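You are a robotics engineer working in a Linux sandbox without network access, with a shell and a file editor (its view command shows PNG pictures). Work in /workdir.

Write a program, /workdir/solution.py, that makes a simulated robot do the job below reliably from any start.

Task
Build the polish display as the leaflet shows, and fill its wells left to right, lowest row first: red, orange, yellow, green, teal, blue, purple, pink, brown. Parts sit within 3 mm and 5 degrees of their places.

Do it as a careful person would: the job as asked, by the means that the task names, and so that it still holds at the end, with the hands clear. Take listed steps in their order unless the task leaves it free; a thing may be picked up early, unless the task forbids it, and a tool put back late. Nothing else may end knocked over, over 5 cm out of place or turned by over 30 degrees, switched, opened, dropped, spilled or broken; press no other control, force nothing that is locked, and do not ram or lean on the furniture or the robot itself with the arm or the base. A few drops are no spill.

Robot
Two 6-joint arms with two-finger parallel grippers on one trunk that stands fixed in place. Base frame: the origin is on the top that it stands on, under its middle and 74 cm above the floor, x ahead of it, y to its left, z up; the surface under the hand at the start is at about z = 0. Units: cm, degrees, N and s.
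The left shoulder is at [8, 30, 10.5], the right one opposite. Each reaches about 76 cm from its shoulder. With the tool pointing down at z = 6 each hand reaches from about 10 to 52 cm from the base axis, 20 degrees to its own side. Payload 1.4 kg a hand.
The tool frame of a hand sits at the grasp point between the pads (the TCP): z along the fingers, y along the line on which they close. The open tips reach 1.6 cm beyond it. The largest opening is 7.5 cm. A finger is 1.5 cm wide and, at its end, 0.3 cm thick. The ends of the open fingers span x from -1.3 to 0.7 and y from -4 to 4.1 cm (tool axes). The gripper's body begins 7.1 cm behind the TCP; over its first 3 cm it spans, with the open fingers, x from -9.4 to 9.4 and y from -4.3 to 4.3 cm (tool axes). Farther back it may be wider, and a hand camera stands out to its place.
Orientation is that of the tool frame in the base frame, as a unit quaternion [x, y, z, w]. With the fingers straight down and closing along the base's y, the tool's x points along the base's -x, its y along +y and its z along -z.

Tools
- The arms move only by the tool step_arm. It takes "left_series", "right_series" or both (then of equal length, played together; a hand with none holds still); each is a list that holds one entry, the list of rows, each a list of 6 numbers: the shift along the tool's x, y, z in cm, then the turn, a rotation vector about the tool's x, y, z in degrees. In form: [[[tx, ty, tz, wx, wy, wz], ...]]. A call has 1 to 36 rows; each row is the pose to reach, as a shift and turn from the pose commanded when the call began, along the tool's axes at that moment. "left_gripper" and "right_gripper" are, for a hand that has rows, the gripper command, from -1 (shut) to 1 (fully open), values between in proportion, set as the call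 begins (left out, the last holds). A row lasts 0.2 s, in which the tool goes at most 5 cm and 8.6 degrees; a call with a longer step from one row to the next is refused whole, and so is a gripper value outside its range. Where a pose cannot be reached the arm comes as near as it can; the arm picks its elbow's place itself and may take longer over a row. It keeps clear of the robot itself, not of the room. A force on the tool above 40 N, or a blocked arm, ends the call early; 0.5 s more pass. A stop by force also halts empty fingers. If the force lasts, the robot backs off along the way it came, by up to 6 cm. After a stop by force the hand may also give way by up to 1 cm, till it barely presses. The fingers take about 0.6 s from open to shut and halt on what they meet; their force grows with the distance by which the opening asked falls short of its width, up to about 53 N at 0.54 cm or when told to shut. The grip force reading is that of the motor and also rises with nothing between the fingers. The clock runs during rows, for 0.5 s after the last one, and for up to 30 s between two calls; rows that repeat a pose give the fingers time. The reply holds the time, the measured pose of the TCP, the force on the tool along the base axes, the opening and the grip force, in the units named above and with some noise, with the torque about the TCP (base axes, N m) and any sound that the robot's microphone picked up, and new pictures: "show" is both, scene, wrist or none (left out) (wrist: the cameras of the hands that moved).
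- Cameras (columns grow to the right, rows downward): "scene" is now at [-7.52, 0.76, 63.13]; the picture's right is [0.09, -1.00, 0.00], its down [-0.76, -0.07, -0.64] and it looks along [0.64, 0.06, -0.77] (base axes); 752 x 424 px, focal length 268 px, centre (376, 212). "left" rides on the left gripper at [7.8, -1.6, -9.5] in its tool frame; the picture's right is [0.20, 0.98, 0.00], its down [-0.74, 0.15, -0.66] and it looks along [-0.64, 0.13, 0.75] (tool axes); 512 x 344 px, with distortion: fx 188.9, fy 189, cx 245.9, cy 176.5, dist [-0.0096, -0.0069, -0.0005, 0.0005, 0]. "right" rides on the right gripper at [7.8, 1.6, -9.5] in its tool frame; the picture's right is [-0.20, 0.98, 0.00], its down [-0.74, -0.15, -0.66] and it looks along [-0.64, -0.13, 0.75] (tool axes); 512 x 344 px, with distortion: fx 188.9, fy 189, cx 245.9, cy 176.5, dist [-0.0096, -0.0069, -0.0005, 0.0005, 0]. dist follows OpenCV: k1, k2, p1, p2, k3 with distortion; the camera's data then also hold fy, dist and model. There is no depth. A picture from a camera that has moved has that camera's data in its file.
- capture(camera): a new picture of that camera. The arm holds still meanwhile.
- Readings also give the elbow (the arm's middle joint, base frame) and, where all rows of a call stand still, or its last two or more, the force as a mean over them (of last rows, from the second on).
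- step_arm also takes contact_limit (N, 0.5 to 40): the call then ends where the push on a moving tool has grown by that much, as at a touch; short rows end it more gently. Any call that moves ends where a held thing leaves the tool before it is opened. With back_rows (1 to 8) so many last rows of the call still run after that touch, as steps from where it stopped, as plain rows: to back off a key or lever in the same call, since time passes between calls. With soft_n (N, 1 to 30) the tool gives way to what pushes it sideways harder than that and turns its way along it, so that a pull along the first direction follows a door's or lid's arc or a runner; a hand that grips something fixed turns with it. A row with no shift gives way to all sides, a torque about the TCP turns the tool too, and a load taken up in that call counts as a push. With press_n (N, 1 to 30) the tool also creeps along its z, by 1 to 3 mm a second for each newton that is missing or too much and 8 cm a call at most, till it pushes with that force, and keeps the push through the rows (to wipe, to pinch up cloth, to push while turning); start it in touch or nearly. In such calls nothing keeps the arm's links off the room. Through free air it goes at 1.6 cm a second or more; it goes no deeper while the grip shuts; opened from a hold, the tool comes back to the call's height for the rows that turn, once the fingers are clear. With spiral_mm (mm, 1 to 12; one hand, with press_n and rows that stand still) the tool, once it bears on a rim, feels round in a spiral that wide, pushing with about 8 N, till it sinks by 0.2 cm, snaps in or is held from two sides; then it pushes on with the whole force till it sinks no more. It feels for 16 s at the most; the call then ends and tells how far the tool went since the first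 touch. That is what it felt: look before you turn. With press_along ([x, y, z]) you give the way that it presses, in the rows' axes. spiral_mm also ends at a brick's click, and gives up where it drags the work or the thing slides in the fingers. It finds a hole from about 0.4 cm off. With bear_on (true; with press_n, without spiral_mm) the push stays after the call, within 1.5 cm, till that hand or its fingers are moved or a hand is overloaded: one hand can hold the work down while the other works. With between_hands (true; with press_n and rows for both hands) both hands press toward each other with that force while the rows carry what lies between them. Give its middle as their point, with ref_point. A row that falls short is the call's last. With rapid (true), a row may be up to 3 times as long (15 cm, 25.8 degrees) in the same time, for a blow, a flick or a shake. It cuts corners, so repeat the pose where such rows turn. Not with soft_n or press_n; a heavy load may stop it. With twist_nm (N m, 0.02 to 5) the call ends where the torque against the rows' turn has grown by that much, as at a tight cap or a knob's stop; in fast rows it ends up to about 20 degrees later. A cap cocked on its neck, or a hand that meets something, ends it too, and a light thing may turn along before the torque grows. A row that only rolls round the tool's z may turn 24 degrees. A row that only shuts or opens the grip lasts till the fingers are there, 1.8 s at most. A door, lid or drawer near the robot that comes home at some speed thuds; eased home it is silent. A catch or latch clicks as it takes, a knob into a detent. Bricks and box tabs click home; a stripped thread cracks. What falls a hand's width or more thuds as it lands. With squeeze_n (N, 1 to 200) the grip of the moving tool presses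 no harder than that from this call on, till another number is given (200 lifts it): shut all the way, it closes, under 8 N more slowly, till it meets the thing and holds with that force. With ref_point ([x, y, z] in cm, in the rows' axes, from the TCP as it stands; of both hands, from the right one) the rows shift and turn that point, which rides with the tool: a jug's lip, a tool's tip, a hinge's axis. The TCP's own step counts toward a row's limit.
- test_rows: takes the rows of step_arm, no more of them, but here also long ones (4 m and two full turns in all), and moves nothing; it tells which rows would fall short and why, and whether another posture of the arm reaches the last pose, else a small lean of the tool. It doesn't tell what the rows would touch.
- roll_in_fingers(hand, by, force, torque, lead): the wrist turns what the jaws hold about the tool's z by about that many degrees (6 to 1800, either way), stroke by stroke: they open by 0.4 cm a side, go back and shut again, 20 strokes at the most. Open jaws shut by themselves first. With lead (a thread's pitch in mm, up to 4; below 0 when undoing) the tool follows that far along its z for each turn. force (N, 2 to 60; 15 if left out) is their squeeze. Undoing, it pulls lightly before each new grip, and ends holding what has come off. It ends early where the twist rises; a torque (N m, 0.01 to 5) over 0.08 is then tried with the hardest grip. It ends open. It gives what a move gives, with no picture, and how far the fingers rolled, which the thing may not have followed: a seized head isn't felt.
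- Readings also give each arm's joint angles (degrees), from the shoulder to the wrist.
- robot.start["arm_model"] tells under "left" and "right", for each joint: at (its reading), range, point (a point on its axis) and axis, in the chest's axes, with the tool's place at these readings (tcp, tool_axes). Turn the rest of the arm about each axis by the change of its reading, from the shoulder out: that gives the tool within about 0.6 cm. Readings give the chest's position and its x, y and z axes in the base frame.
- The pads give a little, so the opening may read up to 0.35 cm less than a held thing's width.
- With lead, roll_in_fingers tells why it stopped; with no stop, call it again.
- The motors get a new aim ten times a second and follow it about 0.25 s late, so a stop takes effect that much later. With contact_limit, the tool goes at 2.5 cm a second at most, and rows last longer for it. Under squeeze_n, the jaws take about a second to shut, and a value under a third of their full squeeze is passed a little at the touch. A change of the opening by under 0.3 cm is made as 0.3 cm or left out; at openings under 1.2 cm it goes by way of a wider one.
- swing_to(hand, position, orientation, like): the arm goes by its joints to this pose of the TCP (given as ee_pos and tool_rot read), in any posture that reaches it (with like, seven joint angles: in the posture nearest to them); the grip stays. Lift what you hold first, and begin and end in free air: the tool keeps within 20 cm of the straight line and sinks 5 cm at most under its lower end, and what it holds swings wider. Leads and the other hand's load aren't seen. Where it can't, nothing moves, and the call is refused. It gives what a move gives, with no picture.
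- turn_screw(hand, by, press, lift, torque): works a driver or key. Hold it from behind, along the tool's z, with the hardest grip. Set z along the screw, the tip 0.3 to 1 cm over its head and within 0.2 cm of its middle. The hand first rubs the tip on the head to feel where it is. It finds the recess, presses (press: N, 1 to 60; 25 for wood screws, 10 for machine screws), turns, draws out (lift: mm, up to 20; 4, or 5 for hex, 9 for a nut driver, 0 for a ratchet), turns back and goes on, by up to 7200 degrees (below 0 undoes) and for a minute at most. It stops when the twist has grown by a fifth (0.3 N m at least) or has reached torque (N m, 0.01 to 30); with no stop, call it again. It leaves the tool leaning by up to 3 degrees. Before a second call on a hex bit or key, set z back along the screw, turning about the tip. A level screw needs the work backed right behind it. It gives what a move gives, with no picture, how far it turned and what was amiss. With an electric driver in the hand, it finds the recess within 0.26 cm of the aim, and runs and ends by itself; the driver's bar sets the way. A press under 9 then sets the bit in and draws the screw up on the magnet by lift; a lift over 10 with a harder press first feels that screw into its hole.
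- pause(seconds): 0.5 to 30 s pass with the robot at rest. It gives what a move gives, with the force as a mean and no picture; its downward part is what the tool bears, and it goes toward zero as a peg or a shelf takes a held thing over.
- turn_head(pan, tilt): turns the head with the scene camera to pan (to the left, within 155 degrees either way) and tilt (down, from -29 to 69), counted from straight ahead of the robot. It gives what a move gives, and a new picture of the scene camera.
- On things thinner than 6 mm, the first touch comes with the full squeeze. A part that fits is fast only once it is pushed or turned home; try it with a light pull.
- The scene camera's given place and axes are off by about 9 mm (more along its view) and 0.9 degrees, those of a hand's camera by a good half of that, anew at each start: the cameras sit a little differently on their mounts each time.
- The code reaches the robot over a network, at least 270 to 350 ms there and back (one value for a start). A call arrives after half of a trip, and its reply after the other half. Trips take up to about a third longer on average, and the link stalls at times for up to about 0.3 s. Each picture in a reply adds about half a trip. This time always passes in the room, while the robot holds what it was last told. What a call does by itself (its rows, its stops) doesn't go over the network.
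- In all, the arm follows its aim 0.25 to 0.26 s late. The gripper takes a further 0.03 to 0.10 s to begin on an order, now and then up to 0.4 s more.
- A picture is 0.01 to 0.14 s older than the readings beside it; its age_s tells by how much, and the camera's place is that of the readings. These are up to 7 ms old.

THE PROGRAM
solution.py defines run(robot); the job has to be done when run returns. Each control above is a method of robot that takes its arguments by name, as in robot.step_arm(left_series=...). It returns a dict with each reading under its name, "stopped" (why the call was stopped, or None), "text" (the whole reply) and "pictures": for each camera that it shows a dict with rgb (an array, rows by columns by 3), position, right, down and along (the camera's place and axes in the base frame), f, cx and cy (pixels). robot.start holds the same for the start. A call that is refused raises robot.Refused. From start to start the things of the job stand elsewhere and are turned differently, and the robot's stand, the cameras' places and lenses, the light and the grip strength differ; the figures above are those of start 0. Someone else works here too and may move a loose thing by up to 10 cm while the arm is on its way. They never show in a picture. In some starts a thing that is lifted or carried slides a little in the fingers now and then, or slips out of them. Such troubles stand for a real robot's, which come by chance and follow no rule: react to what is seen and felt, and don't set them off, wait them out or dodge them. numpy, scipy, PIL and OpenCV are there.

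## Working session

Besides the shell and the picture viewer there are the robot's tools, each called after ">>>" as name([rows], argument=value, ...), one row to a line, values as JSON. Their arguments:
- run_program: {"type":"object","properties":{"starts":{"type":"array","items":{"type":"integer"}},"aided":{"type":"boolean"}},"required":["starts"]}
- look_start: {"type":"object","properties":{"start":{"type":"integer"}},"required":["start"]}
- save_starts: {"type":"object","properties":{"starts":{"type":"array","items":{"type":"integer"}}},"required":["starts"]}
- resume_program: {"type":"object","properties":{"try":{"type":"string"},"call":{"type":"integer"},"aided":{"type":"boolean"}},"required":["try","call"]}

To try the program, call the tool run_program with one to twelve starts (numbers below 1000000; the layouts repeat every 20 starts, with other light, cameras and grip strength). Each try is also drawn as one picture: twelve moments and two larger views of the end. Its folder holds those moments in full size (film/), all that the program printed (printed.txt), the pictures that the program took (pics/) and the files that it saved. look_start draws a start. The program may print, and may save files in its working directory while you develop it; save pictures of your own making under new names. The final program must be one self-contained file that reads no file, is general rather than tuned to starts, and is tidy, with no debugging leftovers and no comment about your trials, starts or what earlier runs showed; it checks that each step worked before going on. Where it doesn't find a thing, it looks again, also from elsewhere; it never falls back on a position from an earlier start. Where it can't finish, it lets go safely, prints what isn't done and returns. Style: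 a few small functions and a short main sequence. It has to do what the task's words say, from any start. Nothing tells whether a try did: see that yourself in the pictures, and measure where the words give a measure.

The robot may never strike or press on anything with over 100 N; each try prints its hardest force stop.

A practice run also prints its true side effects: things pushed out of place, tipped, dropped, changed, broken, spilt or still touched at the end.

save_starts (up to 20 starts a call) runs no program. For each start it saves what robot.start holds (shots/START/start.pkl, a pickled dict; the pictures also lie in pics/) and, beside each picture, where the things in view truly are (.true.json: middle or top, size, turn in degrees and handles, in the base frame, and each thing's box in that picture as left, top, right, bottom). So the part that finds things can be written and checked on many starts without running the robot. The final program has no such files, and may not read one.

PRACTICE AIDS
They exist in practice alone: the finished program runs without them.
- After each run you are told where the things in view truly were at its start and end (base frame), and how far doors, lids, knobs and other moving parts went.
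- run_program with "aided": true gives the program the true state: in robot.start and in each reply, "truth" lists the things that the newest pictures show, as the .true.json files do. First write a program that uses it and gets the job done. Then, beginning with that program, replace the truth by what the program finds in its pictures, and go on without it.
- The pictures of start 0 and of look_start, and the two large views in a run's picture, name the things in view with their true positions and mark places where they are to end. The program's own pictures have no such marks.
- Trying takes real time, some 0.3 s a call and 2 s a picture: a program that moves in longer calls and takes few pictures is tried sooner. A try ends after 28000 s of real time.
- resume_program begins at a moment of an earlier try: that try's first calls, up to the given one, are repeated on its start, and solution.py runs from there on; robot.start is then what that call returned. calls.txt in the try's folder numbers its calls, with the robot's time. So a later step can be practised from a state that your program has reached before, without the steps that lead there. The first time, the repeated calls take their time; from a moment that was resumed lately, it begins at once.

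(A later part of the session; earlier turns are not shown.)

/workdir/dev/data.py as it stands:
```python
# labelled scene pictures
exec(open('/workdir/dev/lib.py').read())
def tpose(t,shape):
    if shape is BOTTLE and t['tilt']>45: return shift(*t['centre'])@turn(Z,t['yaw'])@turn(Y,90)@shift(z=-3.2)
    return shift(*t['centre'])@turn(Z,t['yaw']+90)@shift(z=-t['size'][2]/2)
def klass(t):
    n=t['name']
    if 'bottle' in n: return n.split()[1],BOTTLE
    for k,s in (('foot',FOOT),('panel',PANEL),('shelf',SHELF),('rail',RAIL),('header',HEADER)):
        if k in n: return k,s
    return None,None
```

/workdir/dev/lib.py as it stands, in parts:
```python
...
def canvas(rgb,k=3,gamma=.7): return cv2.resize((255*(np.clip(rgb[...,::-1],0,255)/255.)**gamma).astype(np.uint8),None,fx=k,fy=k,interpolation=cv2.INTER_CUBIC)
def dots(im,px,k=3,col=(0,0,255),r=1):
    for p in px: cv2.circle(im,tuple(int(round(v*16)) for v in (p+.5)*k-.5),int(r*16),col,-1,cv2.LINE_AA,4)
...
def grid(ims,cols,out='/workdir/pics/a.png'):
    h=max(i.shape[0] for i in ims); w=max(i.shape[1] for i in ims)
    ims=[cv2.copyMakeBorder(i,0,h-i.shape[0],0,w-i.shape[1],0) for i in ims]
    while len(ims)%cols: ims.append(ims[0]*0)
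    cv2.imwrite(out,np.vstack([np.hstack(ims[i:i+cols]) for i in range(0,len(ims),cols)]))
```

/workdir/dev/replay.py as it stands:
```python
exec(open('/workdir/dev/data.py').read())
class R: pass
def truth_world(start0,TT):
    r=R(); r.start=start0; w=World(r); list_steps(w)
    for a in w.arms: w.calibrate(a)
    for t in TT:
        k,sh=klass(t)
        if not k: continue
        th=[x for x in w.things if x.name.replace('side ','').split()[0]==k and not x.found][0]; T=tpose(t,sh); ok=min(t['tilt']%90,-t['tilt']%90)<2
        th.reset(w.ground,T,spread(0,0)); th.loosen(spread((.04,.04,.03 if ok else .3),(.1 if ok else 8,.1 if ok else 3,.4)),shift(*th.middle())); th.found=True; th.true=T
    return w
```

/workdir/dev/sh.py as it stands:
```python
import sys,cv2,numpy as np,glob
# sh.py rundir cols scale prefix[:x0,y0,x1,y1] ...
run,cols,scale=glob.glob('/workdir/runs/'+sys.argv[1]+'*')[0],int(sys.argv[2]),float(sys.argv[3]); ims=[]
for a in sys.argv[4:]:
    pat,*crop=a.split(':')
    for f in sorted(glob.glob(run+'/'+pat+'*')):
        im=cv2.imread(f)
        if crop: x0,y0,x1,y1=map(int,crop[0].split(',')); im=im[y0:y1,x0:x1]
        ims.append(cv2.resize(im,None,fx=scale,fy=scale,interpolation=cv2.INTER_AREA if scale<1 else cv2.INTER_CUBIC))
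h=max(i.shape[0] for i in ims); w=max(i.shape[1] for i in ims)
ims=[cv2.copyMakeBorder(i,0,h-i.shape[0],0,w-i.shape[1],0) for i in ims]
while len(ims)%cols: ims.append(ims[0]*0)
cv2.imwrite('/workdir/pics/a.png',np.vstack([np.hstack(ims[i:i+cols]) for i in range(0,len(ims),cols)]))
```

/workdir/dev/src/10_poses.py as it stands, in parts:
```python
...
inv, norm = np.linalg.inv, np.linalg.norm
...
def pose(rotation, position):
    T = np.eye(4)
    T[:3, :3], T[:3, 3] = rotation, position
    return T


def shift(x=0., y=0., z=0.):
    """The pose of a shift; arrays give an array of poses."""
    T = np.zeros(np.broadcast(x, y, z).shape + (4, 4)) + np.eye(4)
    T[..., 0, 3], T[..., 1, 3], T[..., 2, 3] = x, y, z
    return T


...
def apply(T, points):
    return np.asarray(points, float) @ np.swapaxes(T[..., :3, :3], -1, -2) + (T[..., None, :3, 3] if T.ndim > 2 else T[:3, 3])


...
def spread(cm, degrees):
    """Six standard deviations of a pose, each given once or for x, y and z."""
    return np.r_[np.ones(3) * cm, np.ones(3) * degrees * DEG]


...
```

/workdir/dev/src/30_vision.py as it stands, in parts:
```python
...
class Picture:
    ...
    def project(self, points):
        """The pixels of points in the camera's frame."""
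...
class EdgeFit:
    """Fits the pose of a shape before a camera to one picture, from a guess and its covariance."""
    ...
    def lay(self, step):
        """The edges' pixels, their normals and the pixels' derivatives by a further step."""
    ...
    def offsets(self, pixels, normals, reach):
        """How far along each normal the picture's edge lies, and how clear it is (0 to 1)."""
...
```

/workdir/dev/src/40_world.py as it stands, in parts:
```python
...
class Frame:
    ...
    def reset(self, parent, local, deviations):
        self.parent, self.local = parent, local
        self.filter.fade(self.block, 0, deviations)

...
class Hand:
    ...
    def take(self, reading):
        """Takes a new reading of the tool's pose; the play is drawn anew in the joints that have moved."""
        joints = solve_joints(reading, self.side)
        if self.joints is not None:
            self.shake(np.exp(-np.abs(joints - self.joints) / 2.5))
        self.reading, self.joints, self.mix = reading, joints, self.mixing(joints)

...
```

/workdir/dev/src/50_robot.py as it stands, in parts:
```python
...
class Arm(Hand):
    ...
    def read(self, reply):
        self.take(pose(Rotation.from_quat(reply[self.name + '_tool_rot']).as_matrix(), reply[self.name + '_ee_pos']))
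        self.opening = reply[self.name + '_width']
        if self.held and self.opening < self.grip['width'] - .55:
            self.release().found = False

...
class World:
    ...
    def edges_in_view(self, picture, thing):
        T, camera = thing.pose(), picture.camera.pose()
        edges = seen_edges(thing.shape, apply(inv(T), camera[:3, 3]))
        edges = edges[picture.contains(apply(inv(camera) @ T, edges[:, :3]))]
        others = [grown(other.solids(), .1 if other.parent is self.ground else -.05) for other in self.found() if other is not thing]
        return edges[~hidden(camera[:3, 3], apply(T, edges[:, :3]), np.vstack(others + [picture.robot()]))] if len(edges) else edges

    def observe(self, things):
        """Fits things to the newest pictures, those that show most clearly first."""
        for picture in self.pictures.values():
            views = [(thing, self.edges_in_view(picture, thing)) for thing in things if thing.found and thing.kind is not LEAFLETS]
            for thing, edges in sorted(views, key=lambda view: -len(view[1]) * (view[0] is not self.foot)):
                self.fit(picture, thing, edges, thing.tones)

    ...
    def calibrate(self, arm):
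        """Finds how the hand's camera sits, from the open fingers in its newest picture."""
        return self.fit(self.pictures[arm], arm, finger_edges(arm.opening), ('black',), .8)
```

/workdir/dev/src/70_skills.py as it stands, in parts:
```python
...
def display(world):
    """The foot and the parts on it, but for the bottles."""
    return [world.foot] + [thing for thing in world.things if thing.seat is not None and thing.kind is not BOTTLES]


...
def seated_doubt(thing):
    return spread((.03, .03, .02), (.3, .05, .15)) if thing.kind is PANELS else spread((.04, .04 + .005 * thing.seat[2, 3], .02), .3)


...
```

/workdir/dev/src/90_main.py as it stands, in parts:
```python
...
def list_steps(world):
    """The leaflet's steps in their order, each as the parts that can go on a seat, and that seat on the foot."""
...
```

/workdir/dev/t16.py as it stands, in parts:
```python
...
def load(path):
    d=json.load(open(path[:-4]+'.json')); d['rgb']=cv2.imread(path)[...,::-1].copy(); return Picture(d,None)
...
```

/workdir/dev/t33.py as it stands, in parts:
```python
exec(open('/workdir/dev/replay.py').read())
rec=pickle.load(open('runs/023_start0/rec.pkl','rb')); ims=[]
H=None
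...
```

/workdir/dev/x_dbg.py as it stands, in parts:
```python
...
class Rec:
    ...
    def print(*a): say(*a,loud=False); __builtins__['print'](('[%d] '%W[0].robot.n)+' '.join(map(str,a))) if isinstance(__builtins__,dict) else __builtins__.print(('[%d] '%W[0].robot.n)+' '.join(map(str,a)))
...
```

```bash
cd /workdir; grep -v "  see\|hint" runs/024_start1/log.txt | cut -c1-200 | sed -n '19,110p'
```

```text
[14]   -> plan_pick left 0.8/45@(3.6,0.0,6.3) 0s
[14] close_in left side panel 0.8/45@(3.6,0.0,6.3)
[16]    target side panel [  0.39 180.  ] T[36.6, 48.6, 11.0] y-90 t0 d[0.46 0.18 0.82] t0
[18]    target side panel [  0.4 180. ] T[36.6, 48.6, 11.0] y-90 t0 d[0.46 0.18 0.82] t0
[20]    target side panel [  0.2 161. ] T[36.6, 48.7, 11.0] y-90 t0 d[0.46 0.08 0.82] t0
[21]   !! close_in the side panel is not where it was
[21] Trying again: the side panel is not where it was.
[21]   -> plan_pick left 0.8/45@(3.6,0.0,6.3) 0s
[21] close_in left side panel 0.8/45@(3.6,0.0,6.3)
[23]    target side panel [  0.73 200.  ] T[36.7, 54.0, 11.0] y-90 t0 d[ 0.12 -0.26 -0.05] t0
[25]    target side panel [  0.69 179.  ] T[36.7, 54.0, 11.0] y-90 t0 d[ 0.12 -0.24 -0.07] t0
[27]    target side panel [  0.47 161.  ] T[36.7, 54.0, 11.0] y-90 t0 d[ 0.06 -0.2  -0.05] t0
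[29]    target side panel [  0.46 161.  ] T[36.7, 54.0, 11.0] y-90 t0 d[ 0.06 -0.21 -0.04] t0
[30]   -> close_in w 0.75 err [-0.04 -0.03  0.05 -0.14 -0.4   0.08] T[36.7, 53.9, 11.0] y-90 t0 d[ 0.06 -0.11 -0.04] t0 5s
[31] insert left side panel
[35]    target side panel [  0.45 358.  ] T[37.6, 24.0, 15.3] y-85 t10 d[-0.32 -0.2  -0.32] t7
[37]    target side panel [  0.33 344.  ] T[37.6, 23.3, 14.1] y-83 t11 d[-0.41 -0.3  -0.31] t8
[39]    target side panel [  0.62 338.  ] T[37.7, 23.2, 14.2] y-83 t10 d[-0.44  0.3   0.2 ] t9
[41]    target side panel [  0.54 340.  ] T[37.7, 22.9, 13.6] y-84 t10 d[-0.51  0.33  0.23] t9
[43]    target side panel [  0.59 340.  ] T[37.7, 22.8, 13.6] y-84 t9 d[-0.5   0.39  0.2 ] t8
[45]    target side panel [  0.55 264.  ] T[39.5, 23.6, 11.9] y-84 t1 d[-0.34  0.31  0.04] t2
[45]   -> misfit [2.43 1.47 3.09] [ 2.28 -0.6   1.38 -2.73 -0.52  1.34] T[39.5, 23.6, 11.9] y-84 t1 d[-0.34  0.31  0.04] t2 0s
[46]   !! insert the side panel did not go in
[46] Trying again: the side panel did not go in.
[46] insert left side panel
[50]    target side panel [  0.66 344.  ] T[37.5, 22.6, 15.1] y-85 t10 d[-0.65  0.44  0.32] t8
[52]    target side panel [  0.6 343. ] T[38.0, 22.5, 13.7] y-85 t10 d[-0.73  0.47  0.3 ] t8
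[54]    target side panel [  0.56 338.  ] T[37.9, 22.4, 13.6] y-86 t9 d[-0.64  0.59  0.26] t8
[56]    target side panel [  0.56 306.  ] T[39.5, 23.3, 11.9] y-85 t0 d[-0.58  0.37  0.14] t1
[56]   -> misfit [2.24 1.62 2.33] [ 2.07 -0.6   1.46 -1.58 -0.92 -1.44] T[39.5, 23.3, 11.9] y-85 t0 d[-0.58  0.37  0.14] t1 0s
[57]   !! insert the side panel did not go in
[57] Trying again: the side panel did not go in.
[57] hand_over left [-67.  -7.  34. -87.  47. -26.]
[59] close_in right side panel 0.8/45@(8.4,0.0,14.0)
[61]    target side panel [  0.33 234.  ] T[28.7, 4.6, 15.4] y-128 t48 d[-0.26  0.61  0.75] t46
[63]    target side panel [  0.2 181. ] T[28.7, 4.6, 15.4] y-128 t48 d[-0.26  0.61  0.75] t46
[65]    target side panel [  0.27 173.  ] T[28.7, 4.6, 15.4] y-128 t48 d[-0.18  0.34  0.67] t47
[67]    target side panel [  0.22 166.  ] T[28.7, 4.6, 15.4] y-128 t48 d[-0.19  0.32  0.67] t47
[68]   -> close_in w 0.75 err [-0.07 -0.08  0.1   0.13  0.06  0.34] T[28.7, 4.6, 15.4] y-128 t48 d[-0.18  0.37  0.67] t47 10s
[70] hand_over right [ 12. -19.  31. -66.  30. -93.]
[71] close_in left side panel 0.8/45@(3.6,0.0,6.3)
[73]    target side panel [  0.59 352.  ] T[40.6, -3.7, 14.4] y-171 t52 d[-0.29  0.25  0.22] t52
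[75]    target side panel [  0.62 276.  ] T[40.6, -3.7, 14.4] y-171 t52 d[-0.27  0.23  0.2 ] t51
[77]    target side panel [  0.56 197.  ] T[40.6, -3.7, 14.4] y-171 t52 d[-0.29  0.24  0.21] t51
[78]   -> close_in w 0.75 err [ 0.03  0.02  0.11 -0.09  0.07 -0.01] T[40.6, -3.7, 14.4] y-171 t52 d[-0.28  0.24  0.23] t52 8s
[80] insert left side panel
[85]    target side panel [  0.76 329.  ] T[37.4, 22.8, 15.4] y-85 t9 d[-0.6   0.54  0.2 ] t9
[87]    target side panel [  0.68 347.  ] T[37.8, 22.6, 13.7] y-85 t9 d[-0.69  0.57  0.25] t8
[89]    target side panel [  0.65 351.  ] T[37.8, 22.6, 13.6] y-85 t9 d[-0.65  0.52  0.28] t9
[91]    target side panel [  0.66 352.  ] T[37.8, 22.6, 13.6] y-85 t9 d[-0.66  0.54  0.27] t9
[93]    target side panel [  0.68 350.  ] T[37.8, 22.5, 13.6] y-85 t9 d[-0.63  0.6   0.26] t8
[95]    target side panel [  0.52 283.  ] T[39.5, 23.4, 11.9] y-85 t1 d[-0.57  0.45  0.06] t0
[95]   -> misfit [2.09 1.44 0.77] [ 2.03 -0.47  1.37 -0.63 -0.42 -0.14] T[39.5, 23.4, 11.9] y-85 t1 d[-0.57  0.45  0.06] t0 0s
[96]   !! insert the side panel did not go in
[96] Trying again: the side panel did not go in.
[96] insert left side panel
[99]    target side panel [  0.6 356. ] T[37.6, 24.5, 15.2] y-84 t8 d[-0.7   0.57  0.26] t8
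[101]    target side panel [  0.56 358.  ] T[37.8, 24.5, 13.7] y-84 t8 d[-0.66  0.52  0.29] t8
[103]    target side panel [  0.5 301. ] T[39.5, 23.3, 11.9] y-83 t0 d[-0.59  0.43  0.09] t0
[103]   -> misfit [2.12 1.46 0.96] [ 2.02 -0.54  1.38 -0.48 -0.48  0.68] T[39.5, 23.3, 11.9] y-83 t0 d[-0.59  0.43  0.09] t0 0s
[104]   !! insert the side panel did not go in
[104] Trying again: the side panel did not go in.
[104] hand_over left [ -3.  -7.  28. -41. -58.  97.]
[107] close_in right side panel 0.8/150@(-4.5,0.0,1.8)
[109]    target side panel [  0.36 223.  ] T[33.5, 17.6, 17.5] y0 t112 d[-0.6   0.42  0.17] t112
[111]    target side panel [  0.42 225.  ] T[33.5, 17.7, 17.5] y1 t112 d[-0.47  0.36  0.28] t112
[113]    target side panel [  0.45 161.  ] T[33.5, 17.7, 17.5] y1 t112 d[-0.45  0.4   0.3 ] t112
[115]    target side panel [  0.45 158.  ] T[33.5, 17.7, 17.5] y1 t113 d[-0.45  0.41  0.32] t112
[116]   -> close_in w 0.78 err [-0.01 -0.02 -0.04 -0.23 -0.13  0.1 ] T[33.5, 17.7, 17.5] y0 t112 d[-0.45  0.41  0.32] t112 10s
[118] hand_over right [  33.   -3.   34. -124.   45.   78.]
[119] close_in left side panel 0.8/45@(3.6,0.0,6.3)
[121]    target side panel [  0.66 277.  ] T[47.7, 5.0, 21.3] y-13 t96 d[-0.3   0.29  0.28] t96
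[123]    target side panel [  0.55 243.  ] T[47.7, 5.0, 21.3] y-13 t96 d[-0.39  0.29  0.3 ] t96
[125]    target side panel [  0.55 219.  ] T[47.7, 4.9, 21.3] y-13 t96 d[-0.43  0.41  0.31] t95
[127]    target side panel [  0.55 221.  ] T[47.7, 4.9, 21.3] y-13 t96 d[-0.44  0.41  0.31] t95
[129]    target side panel [  0.52 226.  ] T[47.7, 4.9, 21.3] y-13 t96 d[-0.43  0.42  0.33] t95
[130]   -> close_in w 0.75 err [ 0.02 -0.02  0.09 -0.05  0.43  0.02] T[47.7, 4.9, 21.4] y-14 t96 d[-0.41  0.42  0.31] t95 13s
[132] insert left side panel
[135]    target side panel [  0.73 334.  ] T[37.7, 22.5, 15.2] y-85 t9 d[-0.68  0.51  0.3 ] t9
[137]    target side panel [  0.63 343.  ] T[37.9, 22.4, 13.7] y-86 t9 d[-0.78  0.62  0.21] t9
[139]    target side panel [  0.63 342.  ] T[37.9, 22.4, 13.7] y-86 t9 d[-0.78  0.63  0.21] t9
[141]    target side panel [  0.66 342.  ] T[37.9, 22.3, 13.6] y-86 t9 d[-0.69  0.7   0.28] t9
[143]    target side panel [  0.67 342.  ] T[38.0, 22.3, 13.6] y-86 t9 d[-0.75  0.69  0.28] t9
[145]    target side panel [  0.52 263.  ] T[39.8, 23.4, 11.9] y-86 t1 d[-0.72  0.58  0.  ] t1
[145]   -> misfit [2.33 1.47 2.58] [ 2.25 -0.54  1.27 -2.3  -1.12 -0.32] T[39.8, 23.4, 11.9] y-86 t1 d[-0.72  0.58  0.  ] t1 0s
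[146]   !! insert the side panel did not go in
[146] Giving up: the side panel did not go in.
[146] put_down left
[155] Not in place: side panel, side panel, shelf, shelf, shelf, rail, red bottle, orange bottle, yellow bottle, green bottle, teal bottle, blue bottle, purple bottle, pink bottle, brown bottle, heade
[155] seated 0 misses 6 clock 474.9 real 230
```

View /workdir/runs/024_start1/film.png

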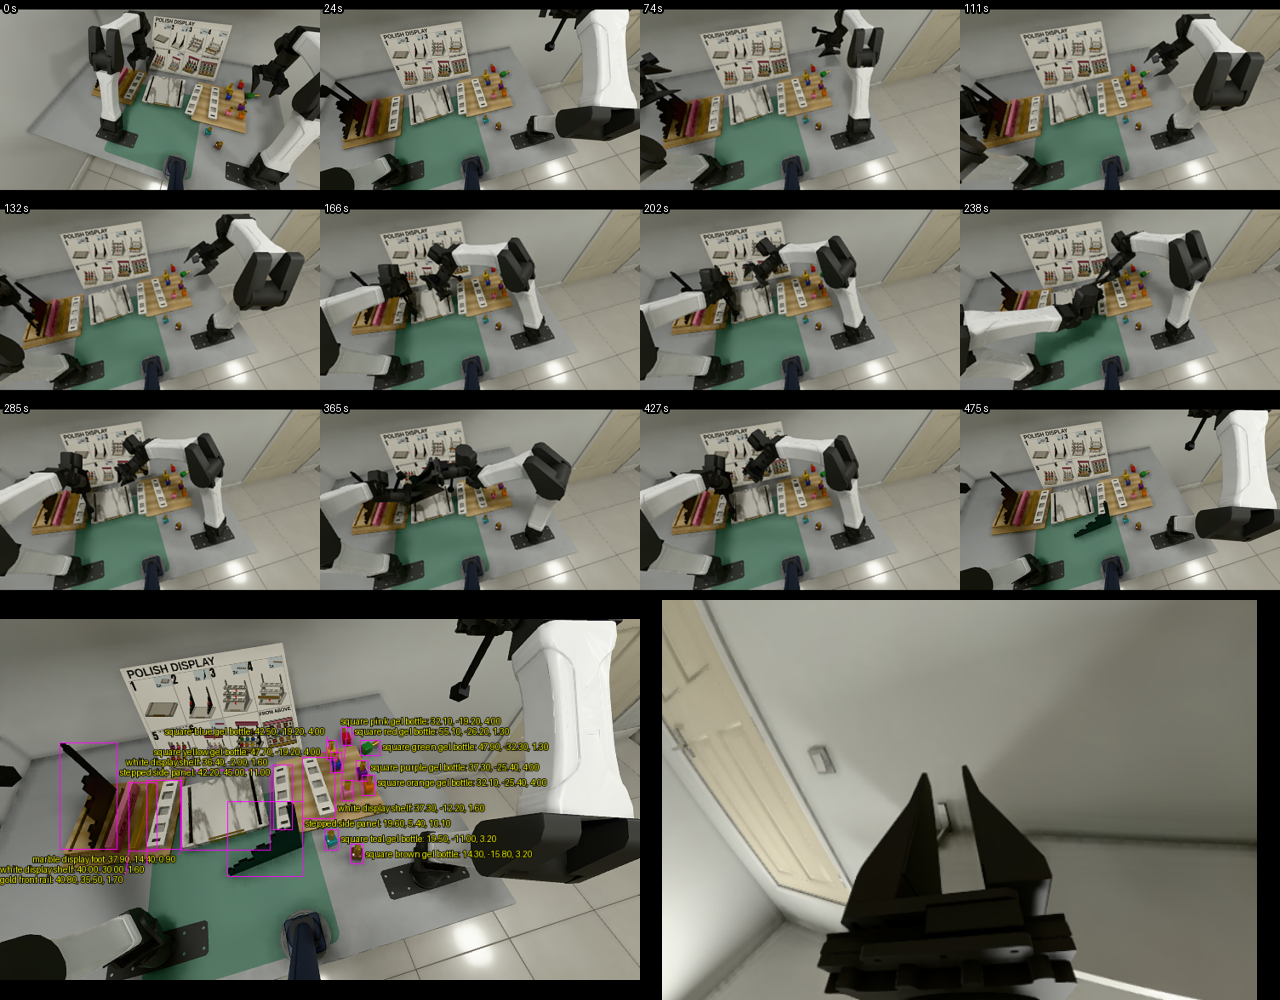

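```bash
cd /workdir && grep "FOUND\|  see" runs/024_start1/log.txt | cut -c1-220 | sed -n '1,36p'; python3 dev/sh.py 024_start1 3 .5 d016 d023 d027 d035 d043_r
```

```text
[5]   detect leaflet FOUND - 0.72/0.99 0.4s
[5]   detect foot FOUND T[37.9, 15.2, 0.9] y-85 t0 d[ 0.5   0.41 -0.01] t0 0.85/1.00 0.3s
[5]   detect shelf FOUND T[37.3, -12.2, 1.6] y0 t0 d[ 0.74  0.36 -0.2 ] t1 0.94/1.00 0.4s
[5]   detect shelf FOUND T[36.5, 33.4, 1.6] y0 t0 d[ 0.58  0.45 -0.21] t1 0.91/1.00 0.3s
[5]   detect shelf FOUND T[36.4, -2.0, 1.6] y173 t14 d[0.43 0.5  0.14] t4 0.90/1.00 0.3s
[8]   see left shel 1.00 foot 0.99
[8]   detect side panel FOUND T[36.6, 48.6, 11.0] y-90 t0 d[0.05 0.88 0.65] t1 0.34/0.77 0.44/0.88 0.35/0.69 1.2s
[8]   detect side panel FOUND T[36.7, 54.0, 11.0] y-90 t0 d[-0.12  0.58 -0.41] t0 0.25/0.38 0.30/0.43 0.45/0.50 1.1s
[8]   detect rail FOUND T[36.5, 39.0, 1.7] y0 t0 d[-0.08  0.34 -0.05] t0 0.82/0.99 0.77/0.99 0.78/0.83 0.7s
[8]   detect header FOUND - 0.98/0.99 0.98/0.99 0.53/0.54 0.7s
[10]   see right shel 0.98 shel 0.99 foot 0.97
[10]   detect teal bottle FOUND T[19.5, -11.0, 3.2] y6 t0 d[-0.14  0.14 -0.03] t0 0.82/0.99 0.80/0.99 0.00/0.00 0.74/0.99 1.1s
[10]   detect brown bottle FOUND T[14.3, -15.8, 3.2] y-112 t0 d[-0.04  0.03 -0.02] t0 0.76/0.99 0.72/0.99 0.00/0.00 0.59/0.90 1.2s
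[12]   see right shel 0.79
[12]   detect red bottle FOUND T[55.1, -26.2, 1.3] y85 t91 d[-0.42 -0.37  0.05] t90 0.84/0.99 0.81/0.99 0.00/0.00 0.00/0.00 0.96/0.99 1.3s
[12]   detect yellow bottle FOUND T[47.7, -19.2, 4.0] y-90 t0 d[-0.3  -0.39  0.12] t0 0.72/0.99 0.69/0.99 0.00/0.00 0.00/0.00 0.74/0.99 1.1s
[12]   detect green bottle FOUND T[47.9, -32.3, 1.3] y-159 t91 d[-0.41 -0.3   0.23] t90 0.89/0.99 0.90/0.99 0.00/0.00 0.00/0.00 0.33/0.35 1.2s
[12]   detect blue bottle FOUND T[42.5, -19.2, 4.0] y-90 t0 d[-0.24 -0.32  0.08] t0 0.49/0.58 0.41/0.51 0.00/0.00 0.00/0.00 0.76/0.99 1.3s
[12]   detect purple bottle FOUND T[37.3, -25.4, 4.0] y-90 t0 d[-0.93 -0.17 -0.6 ] t0 0.65/0.99 0.65/0.97 0.00/0.00 0.00/0.00 0.60/0.99 1.3s
[14]   see right shel 0.99 gree 0.85 blue 0.52 yell 0.86 purp 0.49 red 0.97
[14]   detect orange bottle FOUND T[32.1, -25.4, 4.0] y-90 t0 d[-0.31 -0.21  0.04] t0 0.60/0.75 0.60/0.75 0.00/0.00 0.00/0.00 0.11/0.11 0.84/0.99 1.5s
[14]   detect pink bottle FOUND T[32.1, -19.2, 4.0] y-90 t0 d[-0.21 -0.2   0.06] t0 0.60/0.99 0.57/0.99 0.00/0.00 0.00/0.00 0.00/0.00 0.76/0.99 1.5s
[16]   see left side 0.55 shel 0.98 head 0.56 rail 0.97 foot 0.96 side 0.41 side 0.55 side 0.55
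[18]   see left side 0.42 side 0.59 side 0.45
[20]   see left side 0.21 side 0.24 side 0.21
[23]   see left shel 0.99 head 0.59 rail 0.85 side 0.76
[25]   see left side 0.72 side 0.73 side 0.70
[27]   see left side 0.50 side 0.52 side 0.50
[29]   see left side 0.48 side 0.47 side 0.39
[35]   see left foot 0.30 side 0.40 side 0.33 side 0.24
[35]   see right foot 0.67 side 0.49 side 0.57 side 0.62
[37]   see left foot 0.39 side 0.37 side 0.28 side 0.24
[37]   see right foot 0.69 side 0.33 side 0.57 side 0.58
[39]   see left foot 0.37 side 0.34 side 0.25 side 0.25
[39]   see right foot 0.69 side 0.33 side 0.71 side 0.79
[41]   see left foot 0.41 side 0.18 side 0.18 side 0.17
```

View /workdir/pics/a.png

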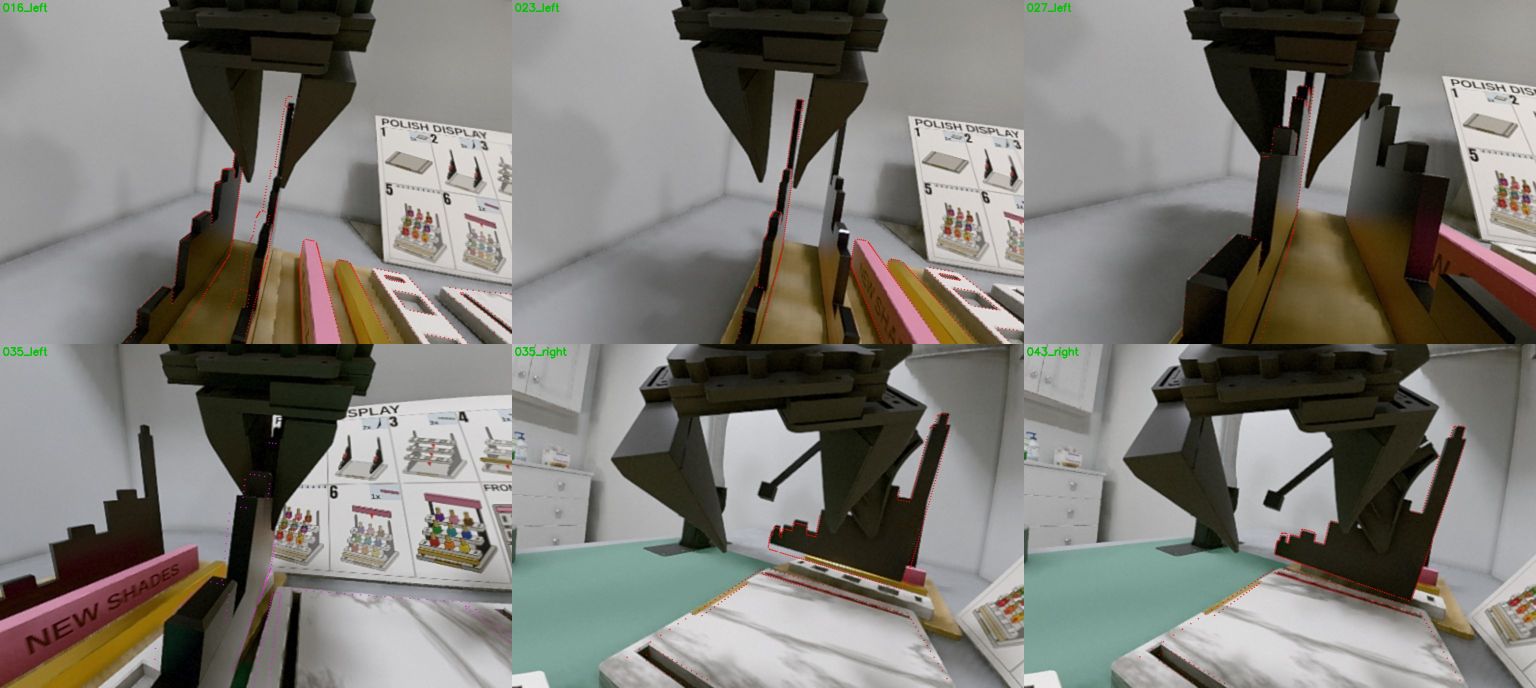

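```bash
cd /workdir && awk '/close_in right red/,/^\[236\]/' runs/024_start0/log.txt | grep -v hint | cut -c1-170; python3 dev/sh.py 024_start0 4 .7 d203:250,150,800,600 d205:250,150,800,600 d215:250,150,800,600 d217:250,150,800,600
```

```text
[183] close_in right red bottle c1.4/30@(-0.0,0.4,5.5)
[185]   see right gree 0.65 pink 0.52 oran 0.75 purp 0.53 blue 0.53 side 1.00 yell 0.86 foot 0.81 red 0.50 red 0.62 red 0.67
[185]    target red bottle [ 0.6 69. ] T[37.3, -24.2, 4.0] y-90 t0 d[-0.   -0.37 -0.12] t0
[187]   see right red 0.61 red 0.67 red 0.66
[187]    target red bottle [ 0.54 58.  ] T[37.3, -24.2, 4.0] y-90 t0 d[ 0.01 -0.37 -0.12] t0
[189]   see right red 0.65 red 0.64 red 0.65
[189]    target red bottle [ 0.57 54.  ] T[37.3, -24.2, 4.0] y-90 t0 d[ 0.02 -0.39 -0.13] t0
[190]   -> close_in w 1.38 err [-0.03  0.01 -0.02 -0.81 -0.17 -0.68] T[37.3, -24.3, 4.0] y-90 t0 d[ 0.02 -0.29 -0.13] t0 5s
[191] insert right red bottle
[199]   see left shel 0.92 rail 0.98 shel 0.67 side 0.91 side 0.94 foot 0.46 red 0.11 red 0.20 red 0.15
[199]   see right shel 0.80 shel 0.71 shel 0.94 side 0.87 rail 0.75 foot 0.21 red 0.73 red 0.74 red 0.74
[199]    target red bottle [  0.44 122.  ] T[29.4, 13.8, 12.0] y4 t9 d[ 0.25  0.22 -0.27] t11
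[201]   see left shel 0.87 rail 0.96 shel 0.64 side 0.91 side 0.94 foot 0.49 red 0.07 red 0.20 red 0.19
[201]   see right shel 0.72 shel 0.70 shel 0.84 side 0.86 rail 0.64 foot 0.23 red 0.70 red 0.69 red 0.71
[201]    target red bottle [  0.42 127.  ] T[29.5, 13.8, 10.7] y6 t8 d[ 0.22  0.11 -0.27] t11
[203]   see left shel 0.88 rail 0.95 shel 0.66 side 0.90 side 0.94 foot 0.52 red 0.08 red 0.29 red 0.21
[203]   see right shel 0.78 shel 0.69 shel 0.83 side 0.87 rail 0.67 foot 0.20 red 0.72 red 0.70 red 0.69
[203]    target red bottle [  0.43 125.  ] T[29.5, 13.8, 10.6] y6 t8 d[ 0.19  0.13 -0.28] t10
[205]   see left shel 0.85 rail 0.97 shel 0.69 side 0.88 side 0.95 foot 0.49 red 0.32 red 0.12 red 0.14
[205]   see right shel 0.71 shel 0.70 side 0.86 shel 0.91 rail 0.60 foot 0.05 red 0.62 red 0.69 red 0.68
[205]    target red bottle [  0.47 100.  ] T[29.5, 14.0, 8.7] y6 t4 d[ 0.3   0.27 -0.31] t3
[205]   -> misfit [0.58 0.72 3.31] [   0.27    0.48    0.59    1.29    4.98 -179.53] T[29.5, 14.0, 8.7] y6 t4 d[ 0.3   0.27 -0.31] t3 0s
[206]   !! insert the red bottle did not go in
[206] Trying again: the red bottle did not go in.
[206] insert right red bottle
[213]   see left shel 0.95 rail 0.40 side 0.91 side 0.87 foot 0.72 red 0.03 red 0.07 red 0.02
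[213]   see right shel 0.69 shel 0.83 shel 0.98 side 0.94 rail 0.81 foot 0.37 red 0.78 red 0.77 red 0.78
[213]    target red bottle [  0.43 122.  ] T[29.2, 13.5, 11.9] y5 t6 d[ 0.33  0.11 -0.36] t9
[215]   see left shel 0.95 rail 0.42 side 0.89 side 0.89 foot 0.74 red -0.00 red 0.33 red 0.04
[215]   see right shel 0.73 shel 0.81 side 0.94 shel 0.94 rail 0.84 foot 0.56 red 0.61 red 0.61 red 0.62
[215]    target red bottle [  0.34 128.  ] T[29.2, 13.7, 10.6] y4 t6 d[ 0.34  0.12 -0.36] t9
[217]   see left rail 0.41 shel 0.94 side 0.96 side 0.87 foot 0.73 red 0.46 red 0.28 red 0.26
[217]   see right shel 0.67 shel 0.76 side 0.89 rail 0.80 shel 0.87 red 0.58 red 0.60 red 0.56
[217]    target red bottle [  0.49 105.  ] T[28.9, 13.5, 8.9] y5 t7 d[ 0.14 -0.15 -0.42] t2
[217]   -> misfit [0.95 0.77 2.91] [  -0.62   -0.7     0.68   -2.61   -2.21 -178.07] T[28.9, 13.5, 8.9] y5 t7 d[ 0.14 -0.15 -0.42] t2 0s
[218]   !! insert the red bottle did not go in
[218] Trying again: the red bottle did not go in.
[218] insert right red bottle
[222]   see left shel 0.96 shel 0.75 side 0.85 rail 0.81 shel 0.73 foot 0.64 red 0.07 red 0.16 red 0.04
[222]   see right shel 0.81 shel 0.70 side 0.82 shel 0.92 rail 0.80 foot 0.52 red 0.64 red 0.64 red 0.69
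[222]    target red bottle [  0.36 142.  ] T[29.4, 13.8, 12.0] y3 t6 d[ 0.26  0.01 -0.24] t9
[224]   see left shel 0.95 side 0.85 rail 0.83 shel 0.81 shel 0.78 foot 0.64 red 0.09 red 0.25 red 0.16
[224]   see right shel 0.75 shel 0.62 shel 0.90 side 0.82 rail 0.71 foot 0.50 red 0.54 red 0.64 red 0.71
[224]    target red bottle [  0.32 135.  ] T[29.4, 13.8, 10.4] y3 t7 d[ 0.25  0.05 -0.22] t10
[226]   see left shel 0.98 side 0.89 rail 0.83 shel 0.80 shel 0.79 foot 0.65 red 0.11 red 0.27 red 0.12
[226]   see right shel 0.74 shel 0.66 shel 0.90 side 0.86 rail 0.70 foot 0.37 red 0.62 red 0.65 red 0.66
[226]    target red bottle [  0.37 131.  ] T[29.5, 13.9, 10.7] y3 t7 d[ 0.18 -0.02 -0.25] t10
[228]   see left shel 0.93 rail 0.86 side 0.89 shel 0.65 shel 0.71 foot 0.76 red 0.09 red 0.17 red 0.05
[228]   see right shel 0.74 shel 0.69 side 0.90 rail 0.78 shel 0.88 red 0.66 red 0.62 red 0.57
[228]    target red bottle [ 0.43 91.  ] T[29.4, 13.8, 8.7] y3 t6 d[ 0.22  0.04 -0.29] t1
[228]   -> misfit [0.05 0.68 1.45] [   0.08   -0.07    0.61    0.88    2.04 -179.66] T[29.4, 13.8, 8.7] y3 t6 d[ 0.22  0.04 -0.29] t1 0s
[231]   see left shel 0.74 shel 0.76 shel 0.77 side 0.87 rail 0.86 foot 0.63 red 0.21 red 0.18 red 0.23
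[231]   see right shel 0.80 shel 0.88 side 0.96 shel 0.91 rail 0.77 foot 0.45 red 0.35 red 0.58 red 0.54
[231]    target red bottle [  0.27 150.  ] T[29.2, 17.4, 6.9] y3 t91 d[ 0.37 -3.41  0.9 ] t0
[231]   -> misfit [0.01 0.   0.  ] [-0.  0. -0.  0. -0. -0.] T[29.2, 17.4, 6.9] y3 t91 d[ 0.37 -3.41  0.9 ] t0 0s
[233]   see left shel 0.75 shel 0.76 shel 0.77 side 0.87 rail 0.86 foot 0.65 red 0.21 red 0.17 red 0.24
[233]   see right shel 0.81 shel 0.87 side 0.95 shel 0.91 rail 0.77 foot 0.51 red 0.30 red 0.51 red 0.53
[233]    target red bottle [  0.24 150.  ] T[29.2, 17.4, 6.9] y3 t91 d[ 0.37 -3.41  0.9 ] t0
[233]   -> misfit [0. 0. 0.] [ 0. -0.  0.  0.  0. -0.] T[29.2, 17.4, 6.9] y3 t91 d[ 0.37 -3.41  0.9 ] t0 0s
[235]   see left shel 0.94 shel 0.99 shel 0.77 side 0.87 rail 0.94 side 0.94 foot 0.58 red 0.21 red 0.29 red 0.14
[235]   see right shel 0.95 shel 0.98 rail 0.80 shel 1.00 side 0.86 foot 0.37 red 0.40 red 0.61 red 0.62
[235]    target red bottle [  0.3 150. ] T[29.2, 17.4, 6.9] y3 t91 d[ 0.37 -3.41  0.9 ] t0
[235]   -> misfit [0.01 0.   0.  ] [-0.  0.  0.  0.  0.  0.] T[29.2, 17.4, 6.9] y3 t91 d[ 0.37 -3.41  0.9 ] t0 0s
[235]   !! confirm the red bottle does not sit right
[235]   !! insert the red bottle does not sit right
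[235] Trying again: the red bottle does not sit right.
[241]   see left shel 0.63 rail 0.26 shel 0.72 shel 1.00 side 0.78 head 0.94 foot 0.54
[245]   see left shel 0.94 shel 0.98 head 0.96 shel 0.67 pink 0.69 blue 0.68 brow 0.81 side 0.87 oran 0.87 gree 0.78 yell 0.73 rail 0.97 side 0.64 foot 0.54
[250]   see right shel 0.84 shel 0.99 shel 0.98 rail 0.78 side 0.91 side 0.96 gree 0.91 blue 0.61 oran 0.72 head 0.98 pink 0.65 purp 0.81 brow 0.85 yell 1.00 teal 0.87 fo
[252]   see left shel 0.96 head 1.00 shel 1.00 shel 0.60 side 0.94 rail 0.94 foot 0.70
[254]   see left shel 0.98 shel 0.86 head 1.00 shel 0.61 yell 0.85 side 0.96 side 0.94 blue 0.56 purp 0.85 foot 0.43
[257]   see left head 0.94 shel 0.71 shel 0.95 shel 0.38 side 0.38 rail 0.57 foot 0.56
[260]   see left shel 0.90 shel 0.74 side 0.84 side 0.96 brow 0.83 rail 0.92 shel 1.00 teal 0.91 foot 0.90
[262]   see left head 1.00 side 0.87 shel 0.53 shel 0.95 shel 0.95 rail 0.13 foot 0.74
[264]   see left head 0.97 shel 0.92 shel 0.71 side 0.55 foot 0.81
[266]   see left head 0.99 shel 1.00 shel 0.92 side 0.71 shel 0.58 rail 0.25 foot 0.64
[268]   see left shel 0.99 head 0.98 shel 1.00 side 0.95 shel 0.31 foot 0.28
[270]   see left head 0.79
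[270] Trying again: the red bottle is nowhere to be seen.
[276]   see left head 0.98 shel 0.57 side 0.72 rail 0.13 shel 0.90 shel 1.00 foot 0.60
[278]   see left side 0.81 shel 0.64 head 0.98 shel 0.33 shel 0.99 rail 0.99
[280]   see right shel 0.97 shel 1.00 shel 0.98 side 0.92 rail 0.86 side 0.90 blue 0.59 brow 0.81 teal 0.50 foot 0.58
[284]   see left shel 0.94 side 0.76 shel 0.45 pink 0.39 rail 0.95 oran 0.80 brow 0.87 shel 0.69 foot 0.87
[286]   see left shel 0.77 shel 0.95 shel 0.94 gree 0.84 blue 0.59 side 0.98 side 0.93 head 0.98 yell 0.78 rail 0.89 purp 0.89 pink 0.56 foot 0.56
[288]   see left rail 0.63 head 0.94 shel 1.00 foot 0.95
[290]   see left head 0.98 shel 0.53 shel 0.93 rail 0.43 shel 0.99 side 0.45 foot 0.48
[292]   see left shel 1.00 shel 0.93 shel 0.76 head 0.96 purp 0.92 blue 0.61 side 0.97 side 0.97 yell 0.87 rail 0.86 foot 0.45
[294]   see right shel 0.79 shel 0.77 rail 0.85 head 0.52 purp 0.90 teal 0.69 yell 0.77 gree 0.62 blue 0.62 pink 0.67 brow 0.63 side 0.50 side 0.71 foot 0.72
[297]   see left head 1.00 side 0.71 shel 0.99 shel 1.00 shel 0.47 foot 0.50
[299]   see left head 0.97 shel 0.93 shel 0.95 shel 0.50 side 0.84 rail 0.46 foot 0.47
[301]   see right brow 0.78 pink 0.57 teal 0.74 oran 0.89 side 1.00 foot 0.83
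[301] Trying again: the red bottle is nowhere to be seen.
[307]   see left head 0.98 side 0.77 shel 1.00 shel 0.93 shel 0.59 rail 0.33 foot 0.68
[309]   see left shel 0.92 shel 0.95 shel 0.60 head 1.00 side 0.92 rail 0.90 side 0.88 foot 0.75
[311]   see left head 0.94
[313]   see left head 1.00 shel 0.46 shel 0.66 side 0.67 shel 0.93 rail 0.68
[315]   see left head 0.98 side 0.76 shel 0.91 shel 0.81 shel 0.39 rail 0.56 foot 0.41
[317]   see left head 0.99 teal 0.99 rail 1.00 foot 0.90
[319]   see left shel 0.99 shel 0.78 shel 0.98 head 1.00 side 0.94 yell 0.79 blue 0.45 purp 0.89 rail 0.90 side 0.90 foot 0.41
[322]   see left head 0.99 side 0.78 shel 0.99 shel 0.99 shel 0.37 foot 0.40
[324]   see right oran 0.87 gree 0.71 brow 0.78 pink 0.70 blue 0.61 yell 0.68 purp 1.00
[326]   see left head 1.00 shel 0.97 shel 0.92 side 0.57 shel 0.51 rail 0.18 foot 0.56
[328]   see left shel 0.95 shel 0.95 head 1.00 side 0.89 side 0.88 shel 0.24 foot 0.22
[330]   see right yell 0.73 blue 0.77 pink 0.80 gree 0.75 oran 0.86 purp 0.77
[330] Giving up: the red bottle is nowhere to be seen.
[332] Not in place: red bottle, orange bottle, yellow bottle, green bottle, teal bottle, blue bottle, purple bottle, pink bottle, brown bottle, header.
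[332] seated 6 misses 6 clock 1077.0 real 476
```

View /workdir/pics/a.png

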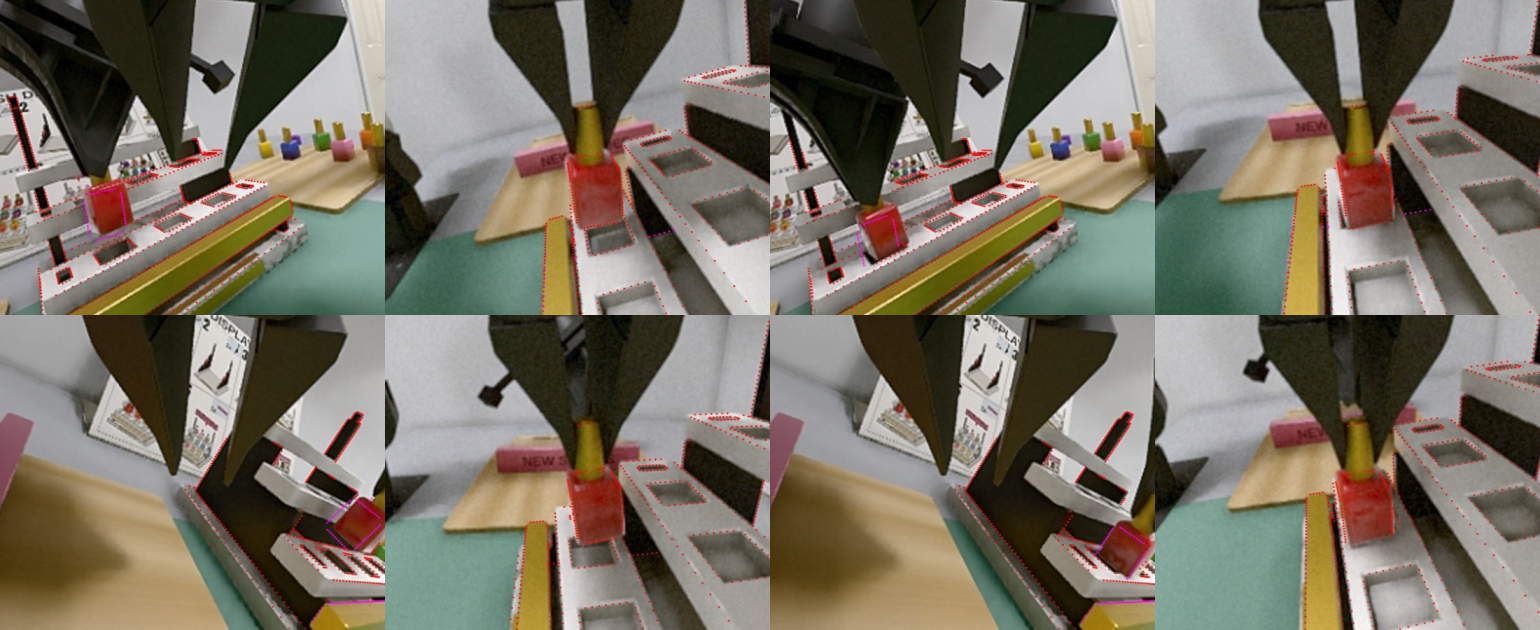

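```bash
cd /workdir && cat > dev/t36.py <<'E'
exec(open('/workdir/dev/replay.py').read())
rec=pickle.load(open('runs/023_start0/rec.pkl','rb'))
r=R(); r.start=rec[0][2]; w=World(r); steps=list_steps(w)
for a in w.arms: w.calibrate(a)
w.foot.reset(w.ground,shift(34.3,9,0),spread((.05,.05,.02),(.1,.1,.3))); w.foot.found=True
for things,seat in steps[:6]:
    t=[t for t in things if t.seat is None][0]; t.seat=seat; t.found=True; t.reset(w.foot,seat,seated_doubt(t))
B=[]
for things,seat in steps[6:8]: t=things[0]; t.seat=seat; t.found=True; t.reset(w.foot,seat,spread(0,0)); B.append(t)
ims=[]; D=[]
for i,(n,k,rp) in enumerate(rec):
    if i<207: continue
    w.take(rp)
    if not w.pictures: continue
    w.observe(display(w))
    for key,p in w.pictures.items():
        for b,first in zip(B,(264,300)):
            if i<first: continue
            e=w.edges_in_view(p,b); T=inv(p.camera.pose())@b.pose(); d=norm(apply(T,b.shape.middle))
            if len(e)<40: continue
            EF=EdgeFit(p,e,b.tones,T,None); px,nr,_=EF.lay(np.zeros(6)); off,clear=EF.offsets(px,nr,3.)
            E=EF.edges; D.append(np.c_[E[:,9],E[:,2],np.abs(E[:,5]),off*d/189,clear][clear>.3])
            c=p.project(apply(T,b.shape.middle+(0,0,.7))); k=300*d/(8*189); M=np.array([[k,0,110-k*c[0]],[0,k,150-k*c[1]]])
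            im=canvas(cv2.warpAffine(p.rgb,M,(220,300),flags=cv2.INTER_CUBIC),1,.8)
            dots(im,p.project(apply(T,e[:,:3]))@M[:,:2].T+M[:,2],1,(0,0,0),.6)
            im=im[::-1,::-1].copy(); cv2.putText(im,'%d %s %d'%(i,key.name,d),(3,15),0,.5,(255,0,0),1); ims.append((d,im))
D=np.vstack(D)
for name,m in (('body vert',(D[:,0]==0)&(D[:,2]>.9)),('body top',(D[:,0]==0)&(D[:,2]<.1)&(D[:,1]>2)),('cap side low',(D[:,0]==1)&(D[:,2]>.9)&(D[:,1]<4.8)),('cap side high',(D[:,0]==1)&(D[:,2]>.9)&(D[:,1]>4.8)),('cap top',(D[:,0]==1)&(D[:,2]<.1))):
    print(name,m.sum(),'inward offset cm',np.percentile(D[m,3],[25,50,75]))
grid([i for d,i in sorted(ims,key=lambda x:x[0])[:28:2]],7)
E
python3 dev/t36.py
```

```text
body vert 589 inward offset cm [-0.07  0.04  0.09]
body top 384 inward offset cm [-0.17 -0.1  -0.  ]
cap side low 336 inward offset cm [-0.14 -0.03  0.04]
cap side high 570 inward offset cm [-0.13 -0.05  0.04]
cap top 375 inward offset cm [-0.05  0.02  0.15]
```

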